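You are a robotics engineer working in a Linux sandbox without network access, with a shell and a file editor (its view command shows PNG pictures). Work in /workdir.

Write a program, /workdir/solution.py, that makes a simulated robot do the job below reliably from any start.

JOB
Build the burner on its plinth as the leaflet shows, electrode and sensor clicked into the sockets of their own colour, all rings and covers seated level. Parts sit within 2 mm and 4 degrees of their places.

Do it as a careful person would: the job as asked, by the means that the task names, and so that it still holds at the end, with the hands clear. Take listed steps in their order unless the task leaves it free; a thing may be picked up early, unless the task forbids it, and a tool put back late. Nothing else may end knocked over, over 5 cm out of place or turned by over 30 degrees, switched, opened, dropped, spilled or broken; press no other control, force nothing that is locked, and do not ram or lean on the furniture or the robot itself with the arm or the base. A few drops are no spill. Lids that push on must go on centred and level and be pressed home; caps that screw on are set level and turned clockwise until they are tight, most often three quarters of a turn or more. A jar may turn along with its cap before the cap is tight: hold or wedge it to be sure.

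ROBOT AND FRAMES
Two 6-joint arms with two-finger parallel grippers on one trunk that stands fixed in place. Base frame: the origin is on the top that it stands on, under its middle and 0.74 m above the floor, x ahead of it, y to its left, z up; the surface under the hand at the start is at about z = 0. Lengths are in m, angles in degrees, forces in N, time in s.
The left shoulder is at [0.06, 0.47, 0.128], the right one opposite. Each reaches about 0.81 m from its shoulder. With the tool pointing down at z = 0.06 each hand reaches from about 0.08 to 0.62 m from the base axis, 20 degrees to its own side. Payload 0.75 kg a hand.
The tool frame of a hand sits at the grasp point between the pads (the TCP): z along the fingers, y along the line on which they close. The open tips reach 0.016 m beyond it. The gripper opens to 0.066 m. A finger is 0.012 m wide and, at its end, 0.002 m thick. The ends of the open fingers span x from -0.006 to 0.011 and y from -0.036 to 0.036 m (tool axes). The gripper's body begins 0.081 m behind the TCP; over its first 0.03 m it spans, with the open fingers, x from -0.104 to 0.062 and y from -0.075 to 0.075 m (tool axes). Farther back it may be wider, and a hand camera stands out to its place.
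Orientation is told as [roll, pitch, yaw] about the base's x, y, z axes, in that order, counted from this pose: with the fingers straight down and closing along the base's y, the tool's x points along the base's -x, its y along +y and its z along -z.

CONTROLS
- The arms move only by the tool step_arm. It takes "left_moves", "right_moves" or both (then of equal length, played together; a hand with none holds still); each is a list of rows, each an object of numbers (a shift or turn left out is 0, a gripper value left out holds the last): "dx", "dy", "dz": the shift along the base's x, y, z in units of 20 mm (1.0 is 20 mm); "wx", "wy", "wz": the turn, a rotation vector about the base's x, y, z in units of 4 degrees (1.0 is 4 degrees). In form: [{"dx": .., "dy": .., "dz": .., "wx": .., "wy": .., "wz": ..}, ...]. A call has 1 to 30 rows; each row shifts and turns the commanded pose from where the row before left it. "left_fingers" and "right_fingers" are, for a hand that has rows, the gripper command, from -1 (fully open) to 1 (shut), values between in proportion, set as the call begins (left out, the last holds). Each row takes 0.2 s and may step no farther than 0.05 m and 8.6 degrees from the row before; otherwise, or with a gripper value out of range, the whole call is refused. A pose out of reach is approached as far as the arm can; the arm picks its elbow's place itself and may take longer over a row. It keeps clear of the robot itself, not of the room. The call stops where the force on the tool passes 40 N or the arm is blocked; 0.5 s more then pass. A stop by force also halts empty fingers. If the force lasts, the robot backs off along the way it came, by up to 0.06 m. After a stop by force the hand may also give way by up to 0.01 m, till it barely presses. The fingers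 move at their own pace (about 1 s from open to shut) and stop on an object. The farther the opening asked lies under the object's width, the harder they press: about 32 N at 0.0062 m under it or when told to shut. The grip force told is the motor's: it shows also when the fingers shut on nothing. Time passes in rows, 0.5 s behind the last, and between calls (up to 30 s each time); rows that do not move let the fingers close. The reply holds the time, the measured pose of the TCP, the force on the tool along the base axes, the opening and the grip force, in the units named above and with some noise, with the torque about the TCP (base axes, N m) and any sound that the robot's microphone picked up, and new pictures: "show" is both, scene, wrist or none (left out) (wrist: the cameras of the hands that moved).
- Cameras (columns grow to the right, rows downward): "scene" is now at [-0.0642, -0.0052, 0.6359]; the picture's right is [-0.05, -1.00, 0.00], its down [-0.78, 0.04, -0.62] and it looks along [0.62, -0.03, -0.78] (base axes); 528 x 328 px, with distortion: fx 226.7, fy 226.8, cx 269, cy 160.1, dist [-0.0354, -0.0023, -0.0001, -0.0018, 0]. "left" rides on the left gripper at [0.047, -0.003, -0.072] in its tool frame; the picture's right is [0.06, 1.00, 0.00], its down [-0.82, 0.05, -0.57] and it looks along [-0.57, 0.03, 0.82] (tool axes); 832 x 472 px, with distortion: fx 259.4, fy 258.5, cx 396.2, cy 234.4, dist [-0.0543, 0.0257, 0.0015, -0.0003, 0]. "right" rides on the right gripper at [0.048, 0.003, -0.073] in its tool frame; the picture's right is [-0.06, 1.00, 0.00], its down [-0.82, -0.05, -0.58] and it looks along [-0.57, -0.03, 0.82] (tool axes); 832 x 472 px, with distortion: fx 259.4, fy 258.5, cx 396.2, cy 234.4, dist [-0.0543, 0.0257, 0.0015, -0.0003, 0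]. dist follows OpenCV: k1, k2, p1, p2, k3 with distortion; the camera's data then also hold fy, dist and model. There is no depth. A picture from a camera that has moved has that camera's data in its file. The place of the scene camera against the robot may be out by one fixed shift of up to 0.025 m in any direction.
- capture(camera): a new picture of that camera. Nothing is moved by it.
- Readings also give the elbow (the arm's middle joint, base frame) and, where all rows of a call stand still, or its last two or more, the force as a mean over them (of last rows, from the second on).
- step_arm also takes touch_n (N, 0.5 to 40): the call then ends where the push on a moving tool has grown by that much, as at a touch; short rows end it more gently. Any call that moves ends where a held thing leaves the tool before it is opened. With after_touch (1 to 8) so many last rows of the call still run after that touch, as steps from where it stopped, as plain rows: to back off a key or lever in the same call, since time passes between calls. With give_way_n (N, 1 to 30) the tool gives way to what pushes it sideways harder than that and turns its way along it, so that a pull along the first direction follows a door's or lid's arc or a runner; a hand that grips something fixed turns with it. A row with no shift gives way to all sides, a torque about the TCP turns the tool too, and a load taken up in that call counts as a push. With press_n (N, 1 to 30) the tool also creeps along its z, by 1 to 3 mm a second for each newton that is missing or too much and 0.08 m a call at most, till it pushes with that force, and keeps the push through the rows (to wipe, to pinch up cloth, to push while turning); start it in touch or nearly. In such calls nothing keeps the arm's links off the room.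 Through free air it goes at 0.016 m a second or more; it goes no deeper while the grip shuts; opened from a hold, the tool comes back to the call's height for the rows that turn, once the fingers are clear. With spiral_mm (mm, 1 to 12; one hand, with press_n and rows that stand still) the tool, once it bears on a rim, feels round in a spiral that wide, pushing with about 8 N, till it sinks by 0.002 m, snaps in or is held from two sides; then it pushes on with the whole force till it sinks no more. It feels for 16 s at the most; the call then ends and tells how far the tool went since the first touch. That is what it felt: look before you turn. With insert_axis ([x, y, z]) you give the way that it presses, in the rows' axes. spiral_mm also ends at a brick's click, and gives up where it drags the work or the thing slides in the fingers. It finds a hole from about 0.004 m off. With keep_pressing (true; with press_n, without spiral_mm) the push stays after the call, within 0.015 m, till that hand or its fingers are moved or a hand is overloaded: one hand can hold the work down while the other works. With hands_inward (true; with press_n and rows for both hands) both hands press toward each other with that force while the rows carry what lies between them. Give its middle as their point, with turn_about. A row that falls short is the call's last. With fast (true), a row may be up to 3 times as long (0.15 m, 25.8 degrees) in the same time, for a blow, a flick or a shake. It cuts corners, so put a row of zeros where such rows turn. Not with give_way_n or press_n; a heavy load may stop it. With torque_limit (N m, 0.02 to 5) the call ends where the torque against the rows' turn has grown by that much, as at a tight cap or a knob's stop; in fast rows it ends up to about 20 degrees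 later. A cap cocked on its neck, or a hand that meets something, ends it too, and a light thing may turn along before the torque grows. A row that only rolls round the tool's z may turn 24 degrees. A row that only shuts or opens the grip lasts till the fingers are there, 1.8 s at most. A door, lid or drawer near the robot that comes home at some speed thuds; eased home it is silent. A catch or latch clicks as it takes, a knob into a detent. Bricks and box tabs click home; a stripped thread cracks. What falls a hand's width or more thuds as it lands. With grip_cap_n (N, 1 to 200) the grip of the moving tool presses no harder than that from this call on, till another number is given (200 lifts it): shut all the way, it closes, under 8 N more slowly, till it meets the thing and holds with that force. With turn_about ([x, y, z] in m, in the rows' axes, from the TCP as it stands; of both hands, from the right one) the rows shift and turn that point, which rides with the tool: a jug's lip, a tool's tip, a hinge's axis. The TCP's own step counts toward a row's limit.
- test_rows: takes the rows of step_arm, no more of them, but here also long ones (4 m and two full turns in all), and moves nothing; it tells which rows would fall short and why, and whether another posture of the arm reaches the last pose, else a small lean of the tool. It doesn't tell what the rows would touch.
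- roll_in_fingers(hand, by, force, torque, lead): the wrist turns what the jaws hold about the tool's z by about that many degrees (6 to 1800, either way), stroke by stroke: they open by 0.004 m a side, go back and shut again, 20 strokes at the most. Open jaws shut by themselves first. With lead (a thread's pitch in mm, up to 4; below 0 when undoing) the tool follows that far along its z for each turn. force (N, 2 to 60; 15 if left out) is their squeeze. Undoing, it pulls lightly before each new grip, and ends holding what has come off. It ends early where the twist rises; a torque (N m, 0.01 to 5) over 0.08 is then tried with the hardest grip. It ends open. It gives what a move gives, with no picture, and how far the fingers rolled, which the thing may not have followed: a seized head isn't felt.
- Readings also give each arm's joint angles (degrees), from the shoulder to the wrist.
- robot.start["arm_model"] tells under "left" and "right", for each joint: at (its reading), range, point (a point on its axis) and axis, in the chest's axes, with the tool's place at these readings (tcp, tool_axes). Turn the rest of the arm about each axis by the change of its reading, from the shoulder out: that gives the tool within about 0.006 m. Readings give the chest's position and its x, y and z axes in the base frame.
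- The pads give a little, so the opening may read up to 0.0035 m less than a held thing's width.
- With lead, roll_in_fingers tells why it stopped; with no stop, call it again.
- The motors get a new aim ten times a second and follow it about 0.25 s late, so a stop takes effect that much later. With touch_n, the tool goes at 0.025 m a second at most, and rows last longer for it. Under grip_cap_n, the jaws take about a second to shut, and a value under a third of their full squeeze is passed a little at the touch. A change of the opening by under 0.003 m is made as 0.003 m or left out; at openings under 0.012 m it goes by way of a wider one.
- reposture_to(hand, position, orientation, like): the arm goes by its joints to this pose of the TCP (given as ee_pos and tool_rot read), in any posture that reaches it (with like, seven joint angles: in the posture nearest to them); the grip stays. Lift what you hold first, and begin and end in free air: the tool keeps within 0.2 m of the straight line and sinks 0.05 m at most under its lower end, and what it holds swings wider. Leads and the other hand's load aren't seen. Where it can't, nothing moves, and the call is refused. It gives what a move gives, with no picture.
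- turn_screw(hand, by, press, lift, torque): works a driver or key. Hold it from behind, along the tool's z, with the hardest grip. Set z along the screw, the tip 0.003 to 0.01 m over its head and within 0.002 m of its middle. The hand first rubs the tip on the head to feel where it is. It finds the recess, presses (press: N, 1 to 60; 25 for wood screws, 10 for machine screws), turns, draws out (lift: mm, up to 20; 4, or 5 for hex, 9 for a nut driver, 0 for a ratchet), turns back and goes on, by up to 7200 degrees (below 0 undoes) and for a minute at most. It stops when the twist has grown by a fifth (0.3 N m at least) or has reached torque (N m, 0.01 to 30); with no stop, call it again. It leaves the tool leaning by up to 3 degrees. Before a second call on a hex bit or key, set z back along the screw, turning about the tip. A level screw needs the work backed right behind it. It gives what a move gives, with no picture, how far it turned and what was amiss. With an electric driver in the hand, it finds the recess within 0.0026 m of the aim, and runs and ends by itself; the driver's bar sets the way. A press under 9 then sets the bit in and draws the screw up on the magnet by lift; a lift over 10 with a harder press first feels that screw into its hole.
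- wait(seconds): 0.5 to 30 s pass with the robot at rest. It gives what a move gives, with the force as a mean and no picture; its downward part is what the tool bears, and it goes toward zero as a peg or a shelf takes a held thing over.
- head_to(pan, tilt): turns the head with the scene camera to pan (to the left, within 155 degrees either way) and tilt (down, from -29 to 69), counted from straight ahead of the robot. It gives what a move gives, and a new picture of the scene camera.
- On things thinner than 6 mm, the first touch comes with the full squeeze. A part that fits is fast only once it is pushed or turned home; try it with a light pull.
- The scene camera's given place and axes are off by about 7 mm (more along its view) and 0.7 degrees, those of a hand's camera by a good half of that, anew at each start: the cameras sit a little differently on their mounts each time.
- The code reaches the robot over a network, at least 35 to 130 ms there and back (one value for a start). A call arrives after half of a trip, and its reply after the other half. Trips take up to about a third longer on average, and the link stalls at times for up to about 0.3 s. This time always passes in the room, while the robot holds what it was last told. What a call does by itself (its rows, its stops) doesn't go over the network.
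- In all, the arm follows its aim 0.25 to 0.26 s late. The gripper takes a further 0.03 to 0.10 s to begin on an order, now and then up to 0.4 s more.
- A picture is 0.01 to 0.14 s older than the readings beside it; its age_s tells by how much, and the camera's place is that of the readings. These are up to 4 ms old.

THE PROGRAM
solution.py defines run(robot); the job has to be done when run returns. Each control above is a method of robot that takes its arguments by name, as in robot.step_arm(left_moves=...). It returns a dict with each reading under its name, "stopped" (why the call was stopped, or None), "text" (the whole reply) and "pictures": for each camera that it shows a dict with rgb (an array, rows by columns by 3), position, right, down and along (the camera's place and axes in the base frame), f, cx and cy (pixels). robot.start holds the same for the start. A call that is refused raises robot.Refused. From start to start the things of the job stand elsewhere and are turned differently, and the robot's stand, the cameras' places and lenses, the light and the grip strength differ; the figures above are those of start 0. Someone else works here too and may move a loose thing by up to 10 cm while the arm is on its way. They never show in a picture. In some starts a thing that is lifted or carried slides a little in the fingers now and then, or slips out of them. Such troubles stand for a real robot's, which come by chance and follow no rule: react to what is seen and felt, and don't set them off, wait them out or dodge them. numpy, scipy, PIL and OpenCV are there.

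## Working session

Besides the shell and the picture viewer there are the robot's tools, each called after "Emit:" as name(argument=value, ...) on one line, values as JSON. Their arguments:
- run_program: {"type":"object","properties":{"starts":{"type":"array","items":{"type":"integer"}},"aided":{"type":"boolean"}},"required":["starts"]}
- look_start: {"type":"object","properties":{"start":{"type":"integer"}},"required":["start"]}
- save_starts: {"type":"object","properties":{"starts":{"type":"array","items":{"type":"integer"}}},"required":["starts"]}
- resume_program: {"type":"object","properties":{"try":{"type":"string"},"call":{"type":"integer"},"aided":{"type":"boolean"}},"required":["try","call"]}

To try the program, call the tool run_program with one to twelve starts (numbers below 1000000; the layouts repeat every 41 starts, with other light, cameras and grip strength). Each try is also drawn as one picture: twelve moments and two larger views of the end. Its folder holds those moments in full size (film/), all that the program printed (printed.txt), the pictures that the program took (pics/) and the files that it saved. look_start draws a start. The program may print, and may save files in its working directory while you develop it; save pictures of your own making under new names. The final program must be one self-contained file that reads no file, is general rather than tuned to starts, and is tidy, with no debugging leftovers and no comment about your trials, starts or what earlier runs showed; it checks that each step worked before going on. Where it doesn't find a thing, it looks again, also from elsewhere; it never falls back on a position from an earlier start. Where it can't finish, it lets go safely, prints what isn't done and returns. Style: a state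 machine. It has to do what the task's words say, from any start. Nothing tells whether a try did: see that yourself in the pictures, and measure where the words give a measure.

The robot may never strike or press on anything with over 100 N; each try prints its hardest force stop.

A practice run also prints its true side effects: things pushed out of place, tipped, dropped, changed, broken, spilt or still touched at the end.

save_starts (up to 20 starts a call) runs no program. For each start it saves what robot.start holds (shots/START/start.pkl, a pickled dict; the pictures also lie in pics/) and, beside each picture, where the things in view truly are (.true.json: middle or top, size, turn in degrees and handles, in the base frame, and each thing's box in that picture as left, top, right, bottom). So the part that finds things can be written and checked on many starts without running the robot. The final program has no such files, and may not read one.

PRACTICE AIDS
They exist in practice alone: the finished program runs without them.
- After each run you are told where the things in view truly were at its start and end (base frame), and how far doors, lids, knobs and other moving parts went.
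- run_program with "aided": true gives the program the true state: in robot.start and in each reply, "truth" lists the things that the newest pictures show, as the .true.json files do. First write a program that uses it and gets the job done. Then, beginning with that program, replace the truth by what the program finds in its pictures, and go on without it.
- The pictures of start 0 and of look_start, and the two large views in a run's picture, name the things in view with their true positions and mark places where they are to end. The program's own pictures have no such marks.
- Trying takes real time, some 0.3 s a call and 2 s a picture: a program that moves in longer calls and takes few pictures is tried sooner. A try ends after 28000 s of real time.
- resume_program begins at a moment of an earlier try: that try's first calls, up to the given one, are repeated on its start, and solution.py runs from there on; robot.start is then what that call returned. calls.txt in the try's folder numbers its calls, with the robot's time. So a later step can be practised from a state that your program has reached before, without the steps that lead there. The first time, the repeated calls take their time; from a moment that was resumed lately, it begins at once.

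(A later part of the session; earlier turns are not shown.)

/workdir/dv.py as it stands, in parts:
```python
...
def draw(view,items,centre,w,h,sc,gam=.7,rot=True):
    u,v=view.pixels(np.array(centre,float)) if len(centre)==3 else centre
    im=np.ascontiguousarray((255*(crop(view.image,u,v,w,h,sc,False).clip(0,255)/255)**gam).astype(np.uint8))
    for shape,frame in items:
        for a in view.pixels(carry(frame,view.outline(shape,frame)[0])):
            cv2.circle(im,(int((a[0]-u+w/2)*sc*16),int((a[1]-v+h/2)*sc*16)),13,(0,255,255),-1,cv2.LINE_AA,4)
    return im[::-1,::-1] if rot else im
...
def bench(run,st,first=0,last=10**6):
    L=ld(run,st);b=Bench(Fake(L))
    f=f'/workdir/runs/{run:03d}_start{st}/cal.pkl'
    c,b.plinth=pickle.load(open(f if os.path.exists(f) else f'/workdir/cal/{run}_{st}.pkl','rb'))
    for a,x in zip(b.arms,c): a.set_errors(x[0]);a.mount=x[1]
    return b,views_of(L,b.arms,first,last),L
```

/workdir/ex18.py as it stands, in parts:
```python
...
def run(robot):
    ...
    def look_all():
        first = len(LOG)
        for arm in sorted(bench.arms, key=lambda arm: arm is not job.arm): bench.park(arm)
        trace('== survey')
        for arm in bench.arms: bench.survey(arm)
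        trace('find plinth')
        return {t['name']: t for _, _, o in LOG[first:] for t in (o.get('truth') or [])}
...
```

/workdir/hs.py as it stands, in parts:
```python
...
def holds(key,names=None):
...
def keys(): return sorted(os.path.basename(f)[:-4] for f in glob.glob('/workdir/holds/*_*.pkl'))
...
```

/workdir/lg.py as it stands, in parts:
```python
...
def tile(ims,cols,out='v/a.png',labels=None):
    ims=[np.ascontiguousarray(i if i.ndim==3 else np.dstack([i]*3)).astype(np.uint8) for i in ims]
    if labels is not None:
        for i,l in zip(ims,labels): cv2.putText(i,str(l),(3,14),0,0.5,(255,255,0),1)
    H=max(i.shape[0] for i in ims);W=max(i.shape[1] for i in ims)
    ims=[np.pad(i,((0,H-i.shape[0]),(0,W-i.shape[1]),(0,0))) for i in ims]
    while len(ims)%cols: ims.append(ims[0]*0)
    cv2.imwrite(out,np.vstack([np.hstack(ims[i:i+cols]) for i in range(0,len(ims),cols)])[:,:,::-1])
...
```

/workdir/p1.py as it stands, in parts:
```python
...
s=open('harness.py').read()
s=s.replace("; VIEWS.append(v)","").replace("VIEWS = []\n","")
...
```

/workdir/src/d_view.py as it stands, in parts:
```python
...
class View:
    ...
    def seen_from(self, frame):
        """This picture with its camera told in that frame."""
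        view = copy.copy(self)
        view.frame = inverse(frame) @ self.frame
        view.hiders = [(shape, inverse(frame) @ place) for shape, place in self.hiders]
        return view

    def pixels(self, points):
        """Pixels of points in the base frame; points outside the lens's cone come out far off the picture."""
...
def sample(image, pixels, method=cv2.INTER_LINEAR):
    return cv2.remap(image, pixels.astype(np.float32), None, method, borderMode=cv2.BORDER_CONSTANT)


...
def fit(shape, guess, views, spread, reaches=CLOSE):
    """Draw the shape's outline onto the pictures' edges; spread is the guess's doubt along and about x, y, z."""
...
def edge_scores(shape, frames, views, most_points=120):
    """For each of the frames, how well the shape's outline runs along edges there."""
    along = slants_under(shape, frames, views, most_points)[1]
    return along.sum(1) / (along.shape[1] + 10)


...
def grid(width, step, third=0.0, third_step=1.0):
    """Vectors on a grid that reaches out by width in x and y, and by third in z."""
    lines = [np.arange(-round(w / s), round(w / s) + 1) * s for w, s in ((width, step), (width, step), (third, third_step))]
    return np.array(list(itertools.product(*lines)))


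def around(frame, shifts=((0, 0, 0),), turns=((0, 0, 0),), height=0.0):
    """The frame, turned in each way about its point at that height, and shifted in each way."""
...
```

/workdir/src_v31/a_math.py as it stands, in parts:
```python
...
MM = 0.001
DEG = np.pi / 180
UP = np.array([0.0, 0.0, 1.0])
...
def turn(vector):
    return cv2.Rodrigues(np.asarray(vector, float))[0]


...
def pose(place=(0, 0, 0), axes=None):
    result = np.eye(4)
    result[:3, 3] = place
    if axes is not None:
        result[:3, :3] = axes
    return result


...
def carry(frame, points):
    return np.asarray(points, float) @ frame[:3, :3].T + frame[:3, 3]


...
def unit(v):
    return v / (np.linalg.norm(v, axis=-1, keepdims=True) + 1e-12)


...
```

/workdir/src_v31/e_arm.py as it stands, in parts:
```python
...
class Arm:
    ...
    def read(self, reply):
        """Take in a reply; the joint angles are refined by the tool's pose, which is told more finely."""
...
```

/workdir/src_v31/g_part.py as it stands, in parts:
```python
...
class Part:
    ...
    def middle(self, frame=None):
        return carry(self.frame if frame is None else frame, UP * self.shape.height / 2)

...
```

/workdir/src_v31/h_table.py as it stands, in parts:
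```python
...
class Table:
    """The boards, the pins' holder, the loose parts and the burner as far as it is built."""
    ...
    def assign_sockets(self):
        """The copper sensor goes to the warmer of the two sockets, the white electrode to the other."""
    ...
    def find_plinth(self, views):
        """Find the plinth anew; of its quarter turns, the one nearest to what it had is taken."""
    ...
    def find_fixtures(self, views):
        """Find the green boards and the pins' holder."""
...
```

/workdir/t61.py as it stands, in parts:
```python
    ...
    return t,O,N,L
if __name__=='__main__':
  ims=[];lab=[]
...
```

Emit:
run_program(starts=[71,74,75,76,77,78,79,81,82,84], aided=true)

```text
start 71: the program ran to its end; ended at 407 s after 268 calls; force stops 0; side effects: none; picture: runs/032_start71/film.png
truly, at the start (base frame, m): burner plinth middle [0.3, -0.02, 0.023], turned -90.0 degrees; mixing tube middle [0.148, -0.03, 0.017], turned 108.0 degrees; spoked burner head middle [0.22, 0.185, 0.023], turned 166.0 degrees; brass flame ring middle [0.279, 0.402, 0.019], turned -41.0 degrees; black cover ring middle [0.357, -0.267, 0.019], turned 171.0 degrees; small brass crown middle [0.254, -0.441, 0.022], turned 11.0 degrees; small black cover middle [0.159, -0.271, 0.01], turned -15.0 degrees; spark electrode middle [0.427, -0.405, 0.036], turned -91.0 degrees; flame sensor middle [0.366, -0.404, 0.036], turned -91.0 degrees; burner ring board middle [0.332, 0.257, 0.006], turned -89.0 degrees; burner parts board middle [0.333, -0.318, 0.012], turned -91.0 degrees; teal t-shirt middle [0.246, -0.648, 0.022], its own corners (two of the hem, then the upper outer ends) [[0.269, -0.698, 0.003], [0.24, -0.644, 0.002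], [0.307, -0.615, 0.001], [0.131, -0.692, 0.001]], the middle of its top edge [0.21, -0.603, 0.002], 22% lying open
truly, at the end (base frame, m): burner plinth middle [0.3, -0.02, 0.023], turned -90.0 degrees; mixing tube middle [0.27, -0.014, 0.05], turned 102.0 degrees; spoked burner head middle [0.22, 0.185, 0.023], turned 166.0 degrees; brass flame ring middle [0.279, 0.402, 0.019], turned -41.0 degrees; black cover ring middle [0.356, -0.267, 0.019], turned 171.0 degrees; small brass crown middle [0.253, -0.441, 0.022], turned 11.0 degrees; small black cover middle [0.158, -0.271, 0.01], turned -15.0 degrees; spark electrode middle [0.336, -0.131, 0.023], turned -95.0 degrees; flame sensor middle [0.365, -0.404, 0.036], turned -78.0 degrees; burner parts board middle [0.332, -0.318, 0.012], turned -91.0 degrees; burner ring board middle [0.332, 0.257, 0.006], turned -89.0 degrees; teal t-shirt middle [0.246, -0.648, 0.022], its own corners (two of the hem, then the upper outer ends) [[0.269, -0.698, 0.003], [0.24, -0.644, 0.002], [0.307, -0.615, 0.001], [0.131, -0.692, 0.001]], the middle of its top edge [0.21, -0.603, 0.002], 22% lying open

start 74: the program ran to its end; ended at 420 s after 286 calls; force stops 0; side effects: none; picture: runs/032_start74/film.png
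truly, at the start (base frame, m): burner plinth middle [0.327, -0.021, 0.023], turned 167.0 degrees; mixing tube middle [0.153, 0.128, 0.017], turned -31.0 degrees; spoked burner head middle [0.41, 0.2, 0.023], turned -50.0 degrees; brass flame ring middle [0.352, 0.409, 0.018], turned 174.0 degrees; black cover ring middle [0.38, -0.246, 0.019], turned 20.0 degrees; small brass crown middle [0.226, -0.426, 0.022], turned -118.0 degrees; small black cover middle [0.238, -0.271, 0.02], turned -144.0 degrees; spark electrode middle [0.435, -0.385, 0.036], turned -90.0 degrees; flame sensor middle [0.375, -0.385, 0.036], turned -90.0 degrees; burner leaflet middle [0.61, -0.032, 0.133], turned -90.0 degrees; burner ring board middle [0.34, 0.26, 0.006], turned -90.0 degrees; burner parts board middle [0.34, -0.3, 0.012], turned -90.0 degrees
truly, at the end (base frame, m): burner plinth middle [0.327, -0.021, 0.023], turned 167.0 degrees; mixing tube middle [0.224, 0.088, 0.017], turned 155.0 degrees; spoked burner head middle [0.41, 0.2, 0.023], turned -50.0 degrees; brass flame ring middle [0.352, 0.409, 0.018], turned 174.0 degrees; black cover ring middle [0.38, -0.246, 0.019], turned 20.0 degrees; small brass crown middle [0.226, -0.426, 0.022], turned -118.0 degrees; small black cover middle [0.238, -0.271, 0.02], turned -144.0 degrees; spark electrode middle [0.362, -0.145, 0.023], turned -77.0 degrees; flame sensor middle [0.32, -0.129, 0.005], turned 87.0 degrees; burner parts board middle [0.34, -0.3, 0.012], turned -90.0 degrees; burner ring board middle [0.34, 0.26, 0.006], turned -90.0 degrees; teal t-shirt middle [0.246, -0.648, 0.022], its own corners (two of the hem, then the upper outer ends) [[0.269, -0.698, 0.003], [0.24, -0.644, 0.002], [0.307, -0.615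, 0.001], [0.131, -0.692, 0.001]], the middle of its top edge [0.21, -0.603, 0.002], 22% lying open

start 75: the program ran to its end; ended at 420 s after 285 calls; force stops 0; side effects: none; picture: runs/032_start75/film.png
truly, at the start (base frame, m): burner plinth middle [0.3, -0.02, 0.023], turned -90.0 degrees; mixing tube middle [0.152, 0.089, 0.017], turned -50.0 degrees; spoked burner head middle [0.41, 0.2, 0.023], turned -50.0 degrees; brass flame ring middle [0.351, 0.407, 0.018], turned 146.0 degrees; black cover ring middle [0.38, -0.277, 0.019], turned -32.0 degrees; small brass crown middle [0.464, -0.467, 0.01], turned -81.0 degrees; small black cover middle [0.152, -0.268, 0.008], turned 161.0 degrees; spark electrode middle [0.435, -0.385, 0.036], turned -90.0 degrees; flame sensor middle [0.375, -0.385, 0.036], turned -90.0 degrees; burner parts board middle [0.34, -0.3, 0.012], turned -90.0 degrees; burner ring board middle [0.34, 0.26, 0.006], turned -90.0 degrees; burner leaflet middle [0.613, -0.036, 0.133], turned -89.0 degrees; teal t-shirt middle [0.245, -0.648, 0.022], its own corners (two of the hem, then the upper outer ends) [[0.268, -0.699, 0.003], [0.239, -0.644, 0.002], [0.307, -0.616, 0.001], [0.13, -0.692, 0.001]], the middle of its top edge [0.21, -0.603, 0.002], 22% lying open
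truly, at the end (base frame, m): burner plinth middle [0.3, -0.02, 0.023], turned -90.0 degrees; mixing tube middle [0.183, 0.08, 0.014], turned -96.0 degrees; spoked burner head middle [0.41, 0.2, 0.023], turned -50.0 degrees; brass flame ring middle [0.351, 0.407, 0.018], turned 146.0 degrees; black cover ring middle [0.38, -0.277, 0.019], turned -33.0 degrees; small brass crown middle [0.464, -0.467, 0.01], turned -81.0 degrees; small black cover middle [0.152, -0.268, 0.008], turned 161.0 degrees; spark electrode middle [0.324, -0.082, 0.054], turned -107.0 degrees; flame sensor middle [0.324, -0.151, 0.023], turned -70.0 degrees; burner parts board middle [0.34, -0.3, 0.012], turned -90.0 degrees; burner ring board middle [0.34, 0.26, 0.006], turned -90.0 degrees; teal t-shirt middle [0.245, -0.648, 0.022], its own corners (two of the hem, then the upper outer ends) [[0.268, -0.699, 0.003], [0.239, -0.644, 0.002], [0.307, -0.616, 0.001], [0.13, -0.692, 0.001]], the middle of its top edge [0.21, -0.603, 0.002], 22% lying open

start 76: the program ran to its end; ended at 392 s after 269 calls; force stops 0; side effects: none; picture: runs/032_start76/film.png
truly, at the start (base frame, m): burner plinth middle [0.3, -0.02, 0.023], turned -90.0 degrees; mixing tube middle [0.161, 0.04, 0.017], turned -127.0 degrees; spoked burner head middle [0.41, 0.2, 0.023], turned -50.0 degrees; brass flame ring middle [0.3, 0.325, 0.019], turned -90.0 degrees; black cover ring middle [0.42, -0.24, 0.019], turned 99.0 degrees; small brass crown middle [0.313, -0.357, 0.022], turned -111.0 degrees; small black cover middle [0.284, -0.188, 0.02], turned -108.0 degrees; spark electrode middle [0.435, -0.385, 0.036], turned -90.0 degrees; flame sensor middle [0.375, -0.385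, 0.036], turned -90.0 degrees; burner parts board middle [0.34, -0.3, 0.012], turned -90.0 degrees; burner ring board middle [0.34, 0.26, 0.006], turned -90.0 degrees; burner leaflet middle [0.615, 0.055, 0.133], turned -88.0 degrees
truly, at the end (base frame, m): burner plinth middle [0.3, -0.02, 0.023], turned -90.0 degrees; mixing tube middle [0.033, -0.273, 0.014], turned -116.0 degrees; spoked burner head middle [0.41, 0.2, 0.023], turned -50.0 degrees; brass flame ring middle [0.3, 0.325, 0.019], turned -90.0 degrees; black cover ring middle [0.42, -0.24, 0.019], turned 99.0 degrees; small brass crown middle [0.313, -0.357, 0.022], turned -111.0 degrees; small black cover middle [0.284, -0.188, 0.02], turned -108.0 degrees; spark electrode middle [0.435, -0.385, 0.036], turned -106.0 degrees; flame sensor middle [0.375, -0.385, 0.036], turned -80.0 degrees; burner parts board middle [0.34, -0.3, 0.012], turned -90.0 degrees; burner ring board middle [0.34, 0.26, 0.006], turned -90.0 degrees; teal t-shirt middle [0.246, -0.648, 0.022], its own corners (two of the hem, then the upper outer ends) [[0.269, -0.698, 0.003], [0.24, -0.644, 0.002], [0.307, -0.615, 0.001], [0.131, -0.692, 0.001]], the middle of its top edge [0.21, -0.603, 0.002], 22% lying open

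start 77: the program ran to its end; ended at 401 s after 269 calls; force stops 0; side effects: none; picture: runs/032_start77/film.png
truly, at the start (base frame, m): burner plinth middle [0.3, -0.02, 0.023], turned -90.0 degrees; mixing tube middle [0.172, 0.128, 0.017], turned -82.0 degrees; spoked burner head middle [0.34, 0.19, 0.023], turned 79.0 degrees; brass flame ring middle [0.31, 0.423, 0.016], turned -107.0 degrees; black cover ring middle [0.391, -0.225, 0.019], turned -90.0 degrees; small brass crown middle [0.213, -0.402, 0.022], turned -173.0 degrees; small black cover middle [0.221, -0.241, 0.02], turned 0.0 degrees; spark electrode middle [0.42, -0.37, 0.036], turned -90.0 degrees; flame sensor middle [0.36, -0.37, 0.036], turned -90.0 degrees; burner parts board middle [0.326, -0.285, 0.012], turned -90.0 degrees; burner leaflet middle [0.612, -0.039, 0.133], turned -90.0 degrees; burner ring board middle [0.34, 0.26, 0.006], turned -90.0 degrees; teal t-shirt middle [0.246, -0.648, 0.022], its own corners (two of the hem, then the upper outer ends) [[0.269, -0.698, 0.003], [0.24, -0.644, 0.002], [0.307, -0.615, 0.001], [0.131, -0.692, 0.001]], the middle of its top edge [0.21, -0.603, 0.002], 22% lying open
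truly, at the end (base frame, m): burner plinth middle [0.3, -0.02, 0.023], turned -90.0 degrees; mixing tube middle [0.152, 0.099, 0.014], turned -35.0 degrees; spoked burner head middle [0.34, 0.19, 0.023], turned 79.0 degrees; brass flame ring middle [0.31, 0.423, 0.016], turned -107.0 degrees; black cover ring middle [0.391, -0.225, 0.019], turned -91.0 degrees; small brass crown middle [0.212, -0.402, 0.022], turned -173.0 degrees; small black cover middle [0.221, -0.241, 0.02], turned 0.0 degrees; spark electrode middle [0.421, -0.346, 0.022], turned 114.0 degrees; flame sensor middle [0.308, -0.075, 0.068], turned -92.0 degrees; burner parts board middle [0.325, -0.285, 0.012], turned -91.0 degrees; burner ring board middle [0.34, 0.26, 0.006], turned -90.0 degrees; teal t-shirt middle [0.246, -0.648, 0.022], its own corners (two of the hem, then the upper outer ends) [[0.269, -0.698, 0.003], [0.24, -0.644, 0.002], [0.307, -0.615, 0.001], [0.131, -0.692, 0.001]], the middle of its top edge [0.21, -0.603, 0.002], 22% lying open

start 78: the program ran to its end; ended at 400 s after 275 calls; force stops 0; side effects: none; picture: runs/032_start78/film.png
truly, at the start (base frame, m): burner plinth middle [0.352, -0.021, 0.023], turned 80.0 degrees; mixing tube middle [0.228, 0.134, 0.029], turned -48.0 degrees; spoked burner head middle [0.41, 0.2, 0.023], turned -50.0 degrees; brass flame ring middle [0.329, 0.412, 0.018], turned 40.0 degrees; black cover ring middle [0.374, -0.24, 0.019], turned -13.0 degrees; small brass crown middle [0.321, -0.42, 0.022], turned 148.0 degrees; small black cover middle [0.214, -0.264, 0.02], turned -131.0 degrees; spark electrode middle [0.435, -0.385, 0.036], turned -90.0 degrees; flame sensor middle [0.375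, -0.385, 0.036], turned -90.0 degrees; burner parts board middle [0.34, -0.3, 0.012], turned -90.0 degrees; burner leaflet middle [0.617, -0.045, 0.133], turned -90.0 degrees; burner ring board middle [0.34, 0.26, 0.006], turned -90.0 degrees; teal t-shirt middle [0.245, -0.648, 0.022], its own corners (two of the hem, then the upper outer ends) [[0.268, -0.699, 0.003], [0.239, -0.644, 0.002], [0.307, -0.616, 0.001], [0.13, -0.692, 0.001]], the middle of its top edge [0.21, -0.603, 0.002], 22% lying open
truly, at the end (base frame, m): burner plinth middle [0.352, -0.021, 0.023], turned 80.0 degrees; mixing tube middle [0.13, 0.157, 0.014], turned -133.0 degrees; spoked burner head middle [0.41, 0.2, 0.023], turned -50.0 degrees; brass flame ring middle [0.329, 0.412, 0.018], turned 40.0 degrees; black cover ring middle [0.373, -0.24, 0.019], turned -14.0 degrees; small brass crown middle [0.32, -0.42, 0.022], turned 147.0 degrees; small black cover middle [0.213, -0.264, 0.02], turned -131.0 degrees; spark electrode middle [0.388, -0.177, 0.027], turned -112.0 degrees; flame sensor middle [0.377, -0.221, 0.017], turned 12.0 degrees; burner parts board middle [0.339, -0.3, 0.012], turned -90.0 degrees; burner ring board middle [0.34, 0.26, 0.006], turned -90.0 degrees; teal t-shirt middle [0.245, -0.648, 0.022], its own corners (two of the hem, then the upper outer ends) [[0.268, -0.699, 0.003], [0.239, -0.644, 0.002], [0.307, -0.616, 0.001], [0.13, -0.692, 0.001]], the middle of its top edge [0.21, -0.603, 0.002], 22% lying open

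start 79: the program ran to its end; ended at 415 s after 277 calls; force stops 0; side effects: none; picture: runs/032_start79/film.png
truly, at the start (base frame, m): burner plinth middle [0.3, -0.02, 0.023], turned -90.0 degrees; mixing tube middle [0.161, 0.135, 0.017], turned 134.0 degrees; spoked burner head middle [0.434, 0.23, 0.023], turned -89.0 degrees; brass flame ring middle [0.334, 0.402, 0.019], turned 8.0 degrees; black cover ring middle [0.377, -0.254, 0.019], turned 41.0 degrees; small brass crown middle [0.339, -0.481, 0.01], turned -127.0 degrees; small black cover middle [0.243, -0.228, 0.02], turned 160.0 degrees; spark electrode middle [0.435, -0.385, 0.036], turned -90.0 degrees; flame sensor middle [0.375, -0.385, 0.036], turned -90.0 degrees; burner parts board middle [0.34, -0.3, 0.012], turned -90.0 degrees; burner ring board middle [0.34, 0.26, 0.006], turned -90.0 degrees; burner leaflet middle [0.617, -0.019, 0.133], turned -91.0 degrees
truly, at the end (base frame, m): burner plinth middle [0.3, -0.02, 0.023], turned -90.0 degrees; mixing tube middle [0.193, 0.099, 0.017], turned 168.0 degrees; spoked burner head middle [0.434, 0.23, 0.023], turned -89.0 degrees; brass flame ring middle [0.334, 0.402, 0.019], turned 8.0 degrees; black cover ring middle [0.377, -0.254, 0.019], turned 41.0 degrees; small brass crown middle [0.339, -0.481, 0.01], turned -127.0 degrees; small black cover middle [0.243, -0.228, 0.02], turned 160.0 degrees; spark electrode middle [0.423, -0.343, 0.017], turned -169.0 degrees; flame sensor middle [0.33, -0.147, 0.013], turned -146.0 degrees; burner parts board middle [0.34, -0.3, 0.012], turned -90.0 degrees; burner ring board middle [0.34, 0.26, 0.006], turned -90.0 degrees; teal t-shirt middle [0.246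, -0.648, 0.022], its own corners (two of the hem, then the upper outer ends) [[0.269, -0.698, 0.003], [0.24, -0.644, 0.002], [0.307, -0.615, 0.001], [0.131, -0.692, 0.001]], the middle of its top edge [0.21, -0.603, 0.002], 22% lying open

start 81: the program ran to its end; ended at 413 s after 277 calls; force stops 0; side effects: none; picture: runs/032_start81/film.png
truly, at the start (base frame, m): burner plinth middle [0.301, -0.007, 0.023], turned -93.0 degrees; mixing tube middle [0.242, 0.141, 0.029], turned 79.0 degrees; spoked burner head middle [0.378, 0.214, 0.023], turned -151.0 degrees; brass flame ring middle [0.307, 0.373, 0.019], turned -5.0 degrees; black cover ring middle [0.386, -0.23, 0.019], turned -26.0 degrees; small brass crown middle [0.189, -0.316, 0.022], turned 49.0 degrees; small black cover middle [0.218, -0.229, 0.02], turned 92.0 degrees; spark electrode middle [0.435, -0.385, 0.036], turned -90.0 degrees; flame sensor middle [0.375, -0.385, 0.036], turned -90.0 degrees; burner leaflet middle [0.605, -0.02, 0.133], turned -90.0 degrees; burner ring board middle [0.34, 0.26, 0.006], turned -90.0 degrees; burner parts board middle [0.34, -0.3, 0.012], turned -90.0 degrees
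truly, at the end (base frame, m): burner plinth middle [0.301, -0.007, 0.023], turned -93.0 degrees; mixing tube middle [0.214, 0.127, 0.026], turned 120.0 degrees; spoked burner head middle [0.378, 0.214, 0.023], turned -151.0 degrees; brass flame ring middle [0.307, 0.373, 0.019], turned -5.0 degrees; black cover ring middle [0.384, -0.231, 0.019], turned -27.0 degrees; small brass crown middle [0.187, -0.315, 0.022], turned 48.0 degrees; small black cover middle [0.216, -0.228, 0.02], turned 92.0 degrees; spark electrode middle [0.346, -0.146, 0.023], turned -69.0 degrees; flame sensor middle [0.393, -0.385, 0.028], turned -92.0 degrees; burner parts board middle [0.338, -0.3, 0.012], turned -91.0 degrees; burner ring board middle [0.34, 0.26, 0.006], turned -90.0 degrees; teal t-shirt middle [0.245, -0.648, 0.022], its own corners (two of the hem, then the upper outer ends) [[0.268, -0.699, 0.003], [0.239, -0.644, 0.002], [0.307, -0.616, 0.001], [0.13, -0.692, 0.001]], the middle of its top edge [0.21, -0.603, 0.002], 22% lying open

start 82: the program ran to its end; ended at 406 s after 278 calls; force stops 0; side effects: none; picture: runs/032_start82/film.png
truly, at the start (base frame, m): burner plinth middle [0.336, -0.033, 0.023], turned 89.0 degrees; mixing tube middle [0.157, 0.085, 0.017], turned 159.0 degrees; spoked burner head middle [0.471, 0.287, 0.023], turned -162.0 degrees; brass flame ring middle [0.305, 0.312, 0.019], turned 165.0 degrees; black cover ring middle [0.411, -0.289, 0.019], turned -169.0 degrees; small brass crown middle [0.374, -0.48, 0.01], turned -22.0 degrees; small black cover middle [0.25, -0.24, 0.02], turned -90.0 degrees; spark electrode middle [0.435, -0.385, 0.036], turned -90.0 degrees; flame sensor middle [0.375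, -0.385, 0.036], turned -90.0 degrees; burner parts board middle [0.34, -0.3, 0.012], turned -90.0 degrees; burner ring board middle [0.34, 0.26, 0.006], turned -90.0 degrees; burner leaflet middle [0.605, -0.02, 0.133], turned -90.0 degrees; teal t-shirt middle [0.245, -0.648, 0.022], its own corners (two of the hem, then the upper outer ends) [[0.268, -0.699, 0.003], [0.239, -0.644, 0.002], [0.307, -0.616, 0.001], [0.13, -0.692, 0.001]], the middle of its top edge [0.21, -0.603, 0.002], 22% lying open
truly, at the end (base frame, m): burner plinth middle [0.336, -0.033, 0.023], turned 89.0 degrees; mixing tube middle [0.184, -0.054, 0.014], turned -109.0 degrees; spoked burner head middle [0.471, 0.287, 0.023], turned -162.0 degrees; brass flame ring middle [0.305, 0.312, 0.019], turned 165.0 degrees; black cover ring middle [0.41, -0.289, 0.019], turned -169.0 degrees; small brass crown middle [0.374, -0.48, 0.01], turned -22.0 degrees; small black cover middle [0.249, -0.24, 0.02], turned -90.0 degrees; spark electrode middle [0.414, -0.306, 0.017], turned -158.0 degrees; flame sensor middle [0.371, -0.412, 0.021], turned 24.0 degrees; burner parts board middle [0.339, -0.3, 0.012], turned -90.0 degrees; burner ring board middle [0.34, 0.26, 0.006], turned -90.0 degrees; teal t-shirt middle [0.245, -0.648, 0.022], its own corners (two of the hem, then the upper outer ends) [[0.268, -0.699, 0.003], [0.239, -0.644, 0.002], [0.307, -0.616, 0.001], [0.13, -0.692, 0.001]], the middle of its top edge [0.21, -0.603, 0.002], 22% lying open

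start 84: the program ran to its end; ended at 37 s after 23 calls; force stops 0; side effects: none; picture: runs/032_start84/film.png
truly, at the start (base frame, m): burner plinth middle [0.372, -0.025, 0.023], turned -89.0 degrees; mixing tube middle [0.193, 0.125, 0.029], turned -134.0 degrees; spoked burner head middle [0.363, 0.208, 0.023], turned -111.0 degrees; brass flame ring middle [0.3, 0.408, 0.018], turned -119.0 degrees; black cover ring middle [0.388, -0.229, 0.019], turned -109.0 degrees; small brass crown middle [0.383, -0.47, 0.01], turned -159.0 degrees; small black cover middle [0.233, -0.223, 0.02], turned 48.0 degrees; spark electrode middle [0.435, -0.385, 0.036], turned -90.0 degrees; flame sensor middle [0.375, -0.385, 0.036], turned -90.0 degrees; burner parts board middle [0.34, -0.3, 0.012], turned -90.0 degrees; burner ring board middle [0.34, 0.26, 0.006], turned -90.0 degrees; burner leaflet middle [0.619, 0.005, 0.133], turned -89.0 degrees
truly, at the end (base frame, m): burner plinth middle [0.3, -0.031, 0.023], turned -88.0 degrees; mixing tube middle [0.193, 0.125, 0.029], turned -134.0 degrees; spoked burner head middle [0.363, 0.208, 0.023], turned -111.0 degrees; brass flame ring middle [0.3, 0.408, 0.018], turned -119.0 degrees; black cover ring middle [0.388, -0.229, 0.019], turned -109.0 degrees; small brass crown middle [0.383, -0.47, 0.01], turned -159.0 degrees; small black cover middle [0.233, -0.223, 0.02], turned 48.0 degrees; spark electrode middle [0.435, -0.385, 0.036], turned -90.0 degrees; flame sensor middle [0.375, -0.385, 0.036], turned -90.0 degrees; burner leaflet middle [0.619, 0.005, 0.133], turned -89.0 degrees; burner parts board middle [0.34, -0.3, 0.012], turned -90.0 degrees; burner ring board middle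 [0.34, 0.26, 0.006], turned -90.0 degrees; teal t-shirt middle [0.245, -0.648, 0.022], its own corners (two of the hem, then the upper outer ends) [[0.268, -0.699, 0.003], [0.239, -0.644, 0.002], [0.307, -0.616, 0.001], [0.13, -0.692, 0.001]], the middle of its top edge [0.21, -0.603, 0.002], 22% lying open
t recent call last):
  File "solution.py", line 1956, in run
    try: real_run(Recorder(robot))
         ~~~~~~~~^^^^^^^^^^^^^^^^^
  File "solution.py", line 1874, in run
    job.calibrate(); job.survey()
    ~~~~~~~~~~~~~^^
  File "solution.py", line 1530, in calibrate
    self.bench.calibrate()
    ~~~~~~~~~~~~~~~~~~~~^^
  File "solution.py", line 936, in calibrate
    self.true_arm(arm)
    ~~~~~~~~~~~~~^^^^^
  File "solution.py", line 971, in true_arm
    raise Trouble(f'the {arm.side} arm could not be trued on the plinth')
<run_path>.Trouble: the left arm could not be trued on the plinth
```

```bash
cd /workdir; cat holds/log.txt | grep -c '^[0-9]'; cat > ds.py <<'E'
# dropped parts dataset (run 32)
from dv import *
def drops(st,run=32):
    N=open(f'/workdir/runs/{run:03d}_start{st}/notes.txt').read().split('\n');S=[];out=[];a=None;cur=None
    for l in N:
        if not l[:1].isdigit(): continue
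        c=int(l.split()[0])
        if '== survey' in l: a=c
        if 'find plinth' in l: S.append((a or 0,c))
        if 'TRUTH' in l and '{' in l: cur=dict(T=eval(l[l.index('{'):]),new=S[-1],old=S[-2],name=' '.join(l.split()[3:5]))
        if 'CLOSE' in l: cur['c0']=c
        if 'DONE' in l: cur['close']=(cur['c0']+1,c);out.append(cur)
    return out
def dataset(starts=(71,74,75,76,77,78,79,81,82),names=None):
    for st in starts:
        D=drops(st);b,V,L=bench(32,st)
        O=[v for v in V if v.call<=D[0]['old'][1]][-8:];b.views=[v for v in V if v.call<O[0].call]
        t=Table(b);t.assign_sockets();t.find_plinth(O);t.find_fixtures(O)
        for d in D:
            if names and not any(n in d['name'] for n in names): continue
            sel=lambda r:[v for v in V if r[0]<=v.call<=r[1]]
            d.update(st=st,table=t,first=O,O=sel(d['old'])[-8:],N=sel(d['new']),C=sel(d['close']),p=np.array(d['T']['centre']),part=[p for p in t.parts if p.name==d['name']][0])
            yield d
E
cat > t62.py <<'E'
from ds import *
ims=[];lab=[]
for d in dataset(names=['spark','flame']):
    print(d['st'],d['name'],d['p']*1000,d['T']['tilt'],d['T']['yaw'],len(d['C']))
    if d['T']['tilt']>10:
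        for v in (d['C']*2)[:6]: ims.append(draw(v,[],d['p'],130,100,2.1));lab.append(f"{d['st']}{d['name'][0]}:{v.call}")
tile(ims,6,labels=lab)
E
python3 t62.py
```

```text
13
71 spark electrode [ 336. -131.   23.] 0 -95.0 6
71 flame sensor [ 365. -404.   36.] 0 -78.0 6
74 spark electrode [ 362. -145.   23.] 0 -77.0 6
74 flame sensor [ 320. -129.    5.] 90 87.0 6
75 spark electrode [324. -82.  54.] 0 -107.0 6
75 flame sensor [ 324. -151.   23.] 0 -70.0 6
76 spark electrode [ 435. -385.   36.] 0 -106.0 6
76 flame sensor [ 375. -385.   36.] 0 -80.0 6
77 spark electrode [ 421. -346.   22.] 116 114.0 6
77 flame sensor [308. -75.  68.] 0 -92.0 6
78 spark electrode [ 388. -177.   27.] 52 -110.0 6
78 flame sensor [ 377. -221.   17.] 90 12.0 6
79 spark electrode [ 423. -343.   17.] 90 -169.0 6
79 flame sensor [ 330. -147.   13.] 62 -146.0 6
81 spark electrode [ 346. -146.   23.] 0 -69.0 6
81 flame sensor [ 393. -385.   28.] 90 -92.0 6
82 spark electrode [ 414. -306.   17.] 90 -158.0 6
82 flame sensor [ 371. -412.   21.] 111 24.0 6
```

View /workdir/v/a.png

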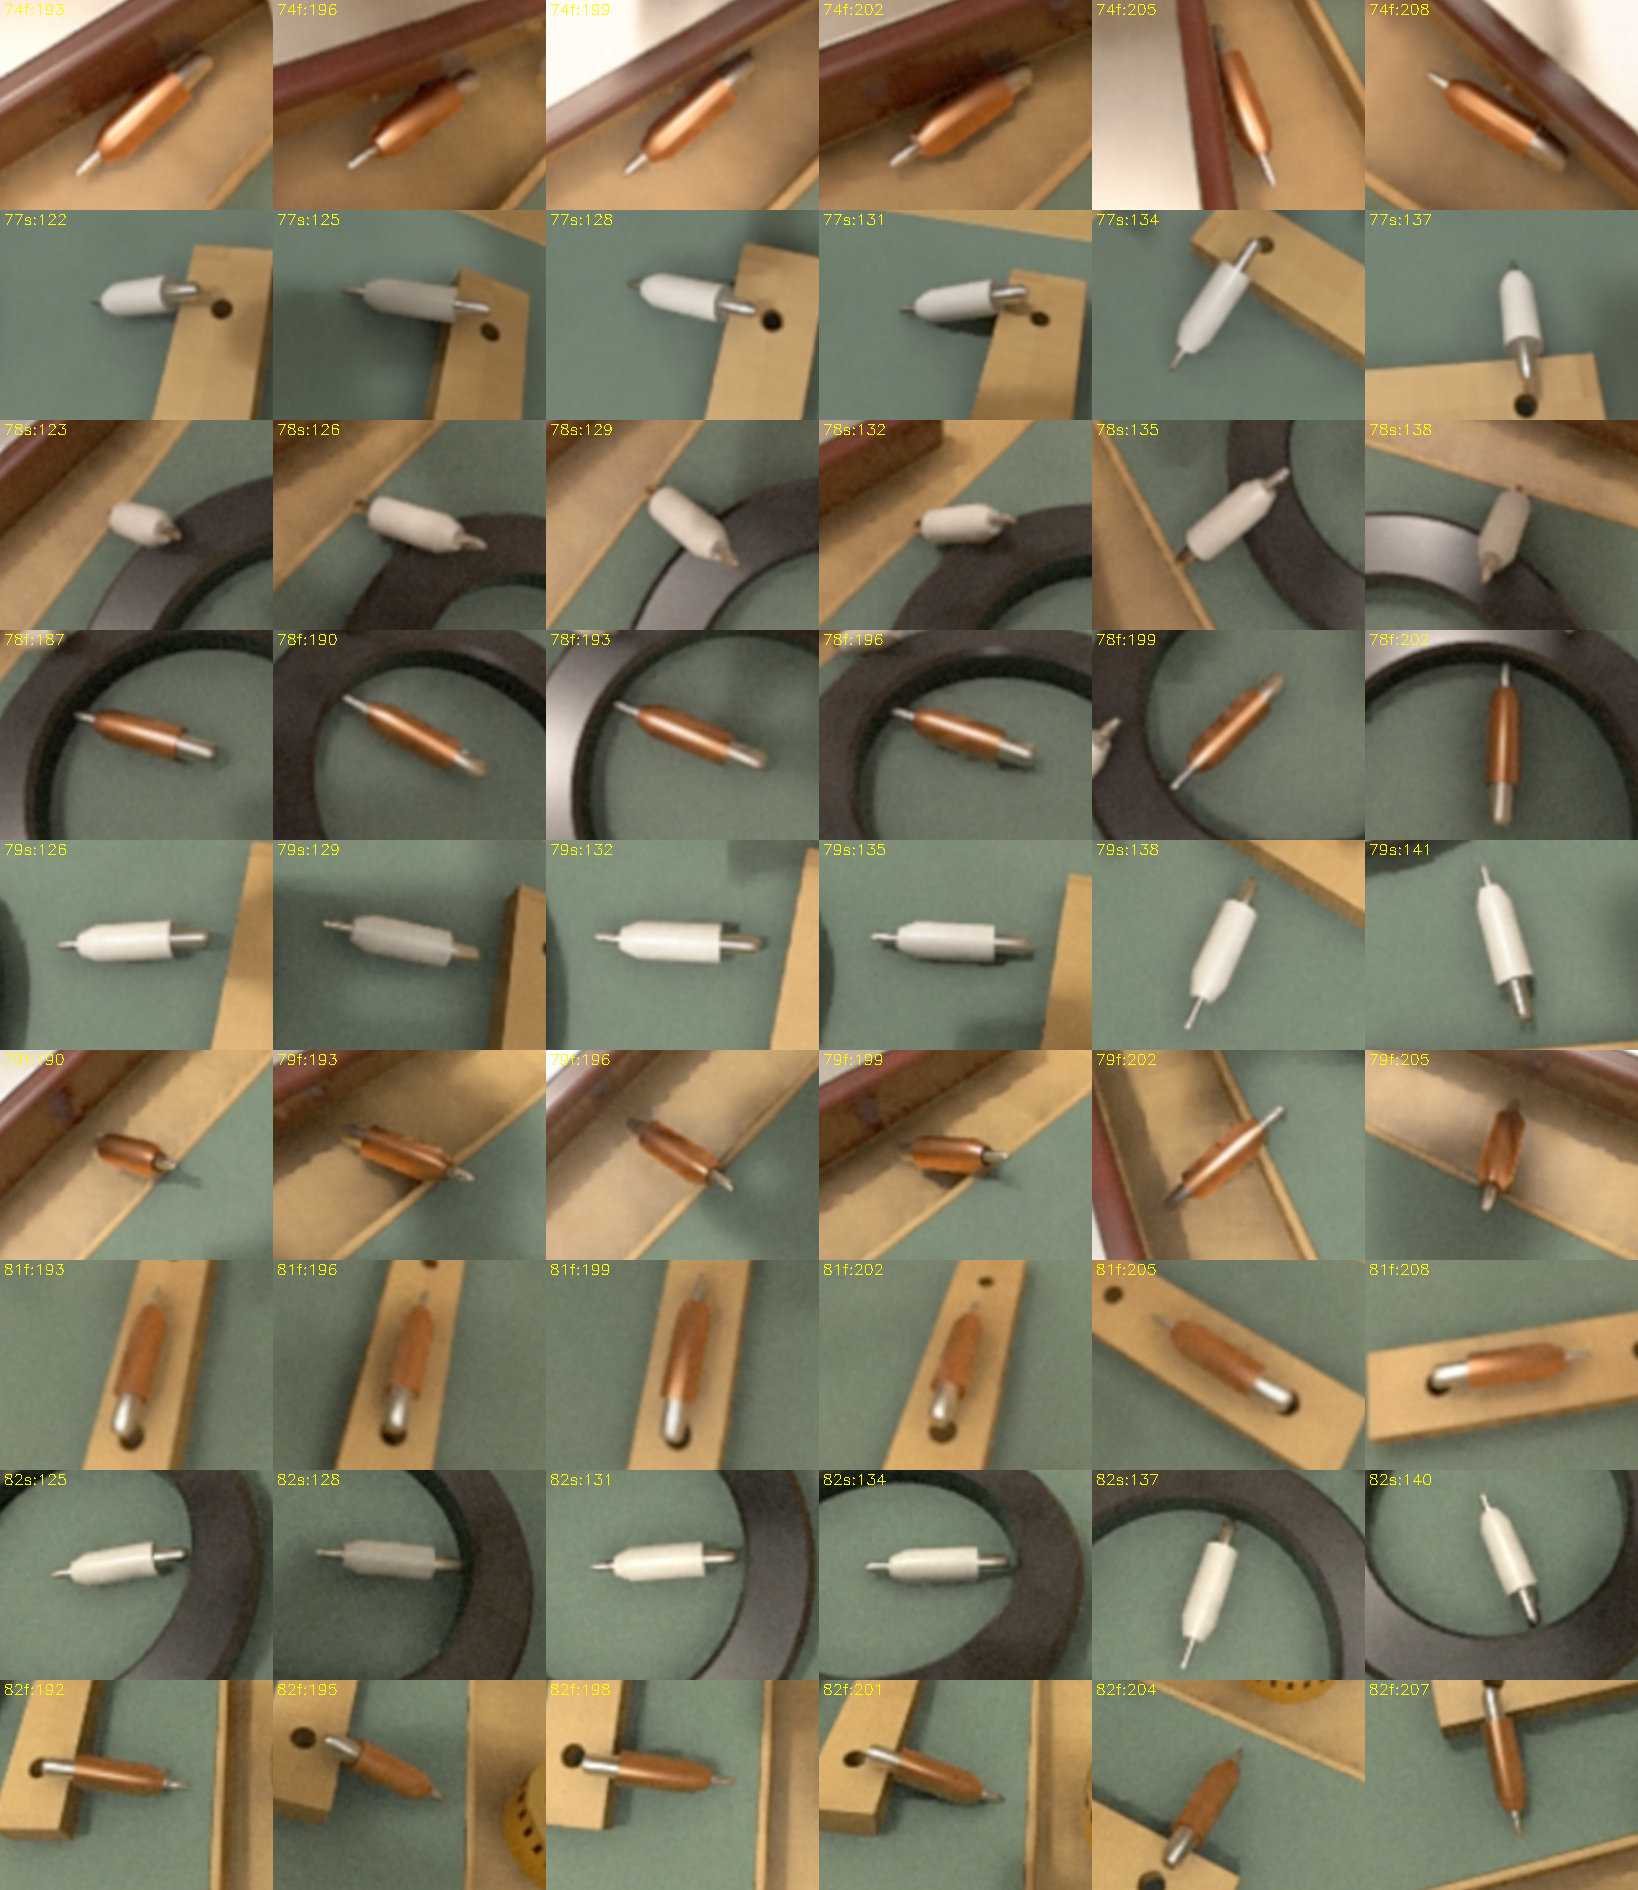

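```bash
cd /workdir; cat > t63.py <<'E'
from ds import *
def true_frame(d):
    best=None
    for yaw in np.arange(0,360,3)*DEG:
        ax=turn(np.array([np.cos(yaw),np.sin(yaw),0])*d['T']['tilt']*DEG);f=pose(d['p']-ax[:,2]*.0225,ax)
        F=around(f,grid(3*MM,MM,2*MM,MM));s=edge_scores(d['part'].shape,F,d['C'])
        if best is None or s.max()>best[0]: best=(s.max(),F[s.argmax()])
    return fit(d['part'].shape,best[1],d['C'],[2*MM]*3+[2*DEG]*3).frame
if __name__=='__main__':
  ims=[];lab=[]
  for d in dataset((78,79,82),['spark','flame']):
    if d['T']['tilt']!=90: continue
    f=true_frame(d);print(d['st'],d['name'],(d['part'].middle(f)-d['p'])/MM)
    for v in d['C'][:6]:
        w=unit(v.frame[:3,3]-d['part'].middle(f));side=unit(np.cross(f[:3,2],w))
        if abs(w@f[:3,2])>.3: continue
        zz,rr=np.meshgrid(np.arange(-4,49,1/16),np.arange(-8,8,1/16));P=f[:3,3]+zz[...,None]*MM*f[:3,2]+rr[...,None]*MM*side
        im=np.ascontiguousarray((255*(sample(v.image,v.pixels(P),cv2.INTER_CUBIC).clip(0,255)/255)**.75).astype(np.uint8))
        for s in(1,-1): cv2.polylines(im,[np.int32([((z+4)*16,(s*r+8)*16) for r,z in d['part'].shape.bodies[0][1]])],False,(0,255,255),1)
        ims.append(im);lab.append(f"{d['st']}:{v.call}")
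  tile(ims[:4]+ims[4:12:2]+ims[-2:],2,labels=(lab[:4]+lab[4:12:2]+lab[-2:]))
E
python3 t63.py
```

```text
78 flame sensor [ 1.41 -1.07 -1.24]
79 spark electrode [ 0.76  1.75 -0.34]
82 spark electrode [ 2.65 -1.63  0.71]
```

View /workdir/v/a.png

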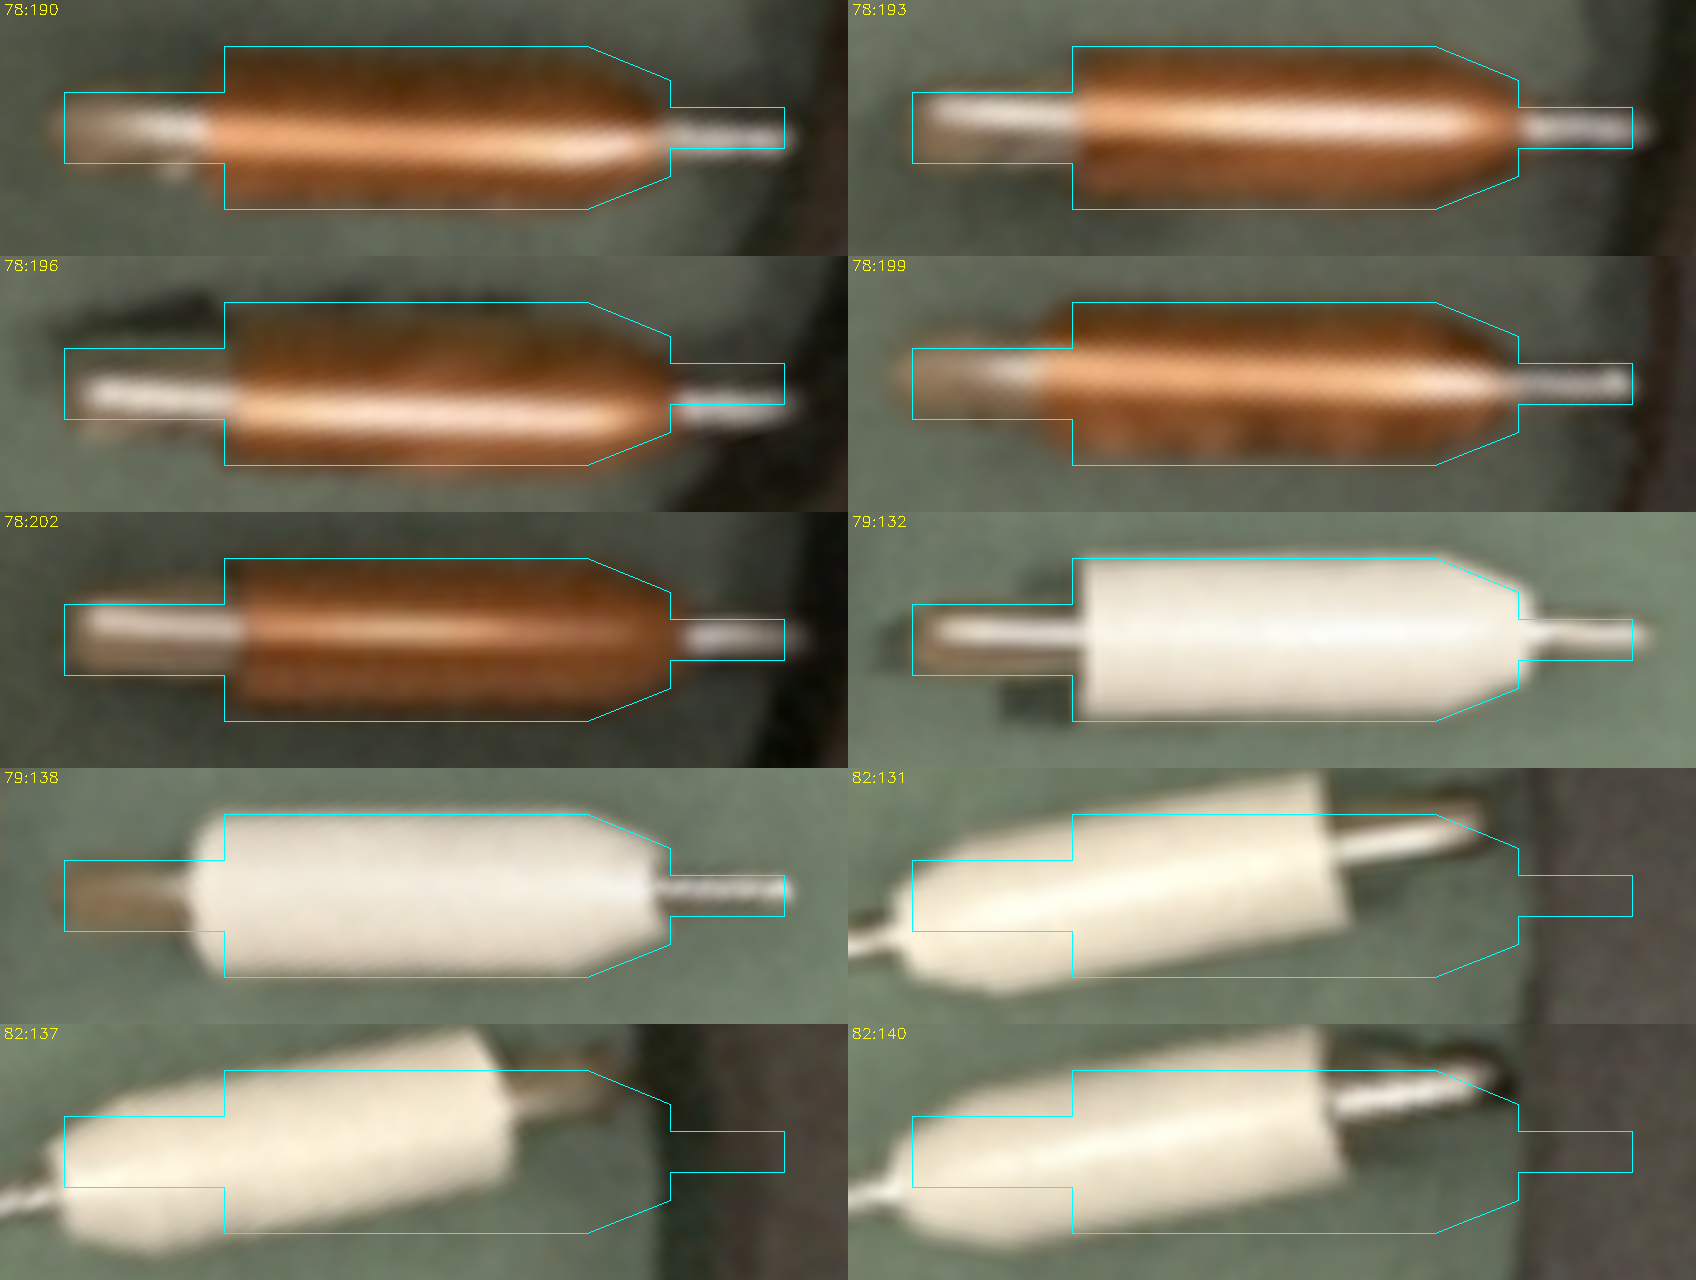

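```bash
cd /workdir; grep -h TRUTH runs/032_start71/notes.txt | cut -c1-220; cat holds/log.txt | grep -c '^[0-9]'; cat > t64.py <<'E'
from hs import *
ims=[];lab=[]
for k in keys()[:18]:
    for part,g in holds(k,['spark','flame']):
        d=g[1];v=d['view'].seen_from(d['tool']);ims.append((part.name,draw(v,[],carry(d['after'],UP*.006),36,36,5.5),k))
ims.sort(key=lambda x:x[0]);tile([i[1] for i in ims],9,labels=[i[2] for i in ims])
E
python3 t64.py
```

```text
120 204.9 TRUTH spark electrode {'name': 'spark electrode', 'centre': [0.336, -0.131, 0.023], 'size': [0.01, 0.01, 0.045], 'yaw': -95.0, 'tilt': 0, 'foot_top_z': [0.0, 0.045]}
183 287.8 TRUTH flame sensor {'name': 'flame sensor', 'centre': [0.365, -0.404, 0.036], 'size': [0.01, 0.01, 0.045], 'yaw': -78.0, 'tilt': 0, 'foot_top_z': [0.013, 0.058]}
248 374.3 TRUTH mixing tube {'name': 'mixing tube', 'centre': [0.27, -0.014, 0.05], 'size': [0.027, 0.027, 0.034], 'yaw': 102.0, 'tilt': 44, 'foot_top_z': [0.027, 0.072]}
13
```

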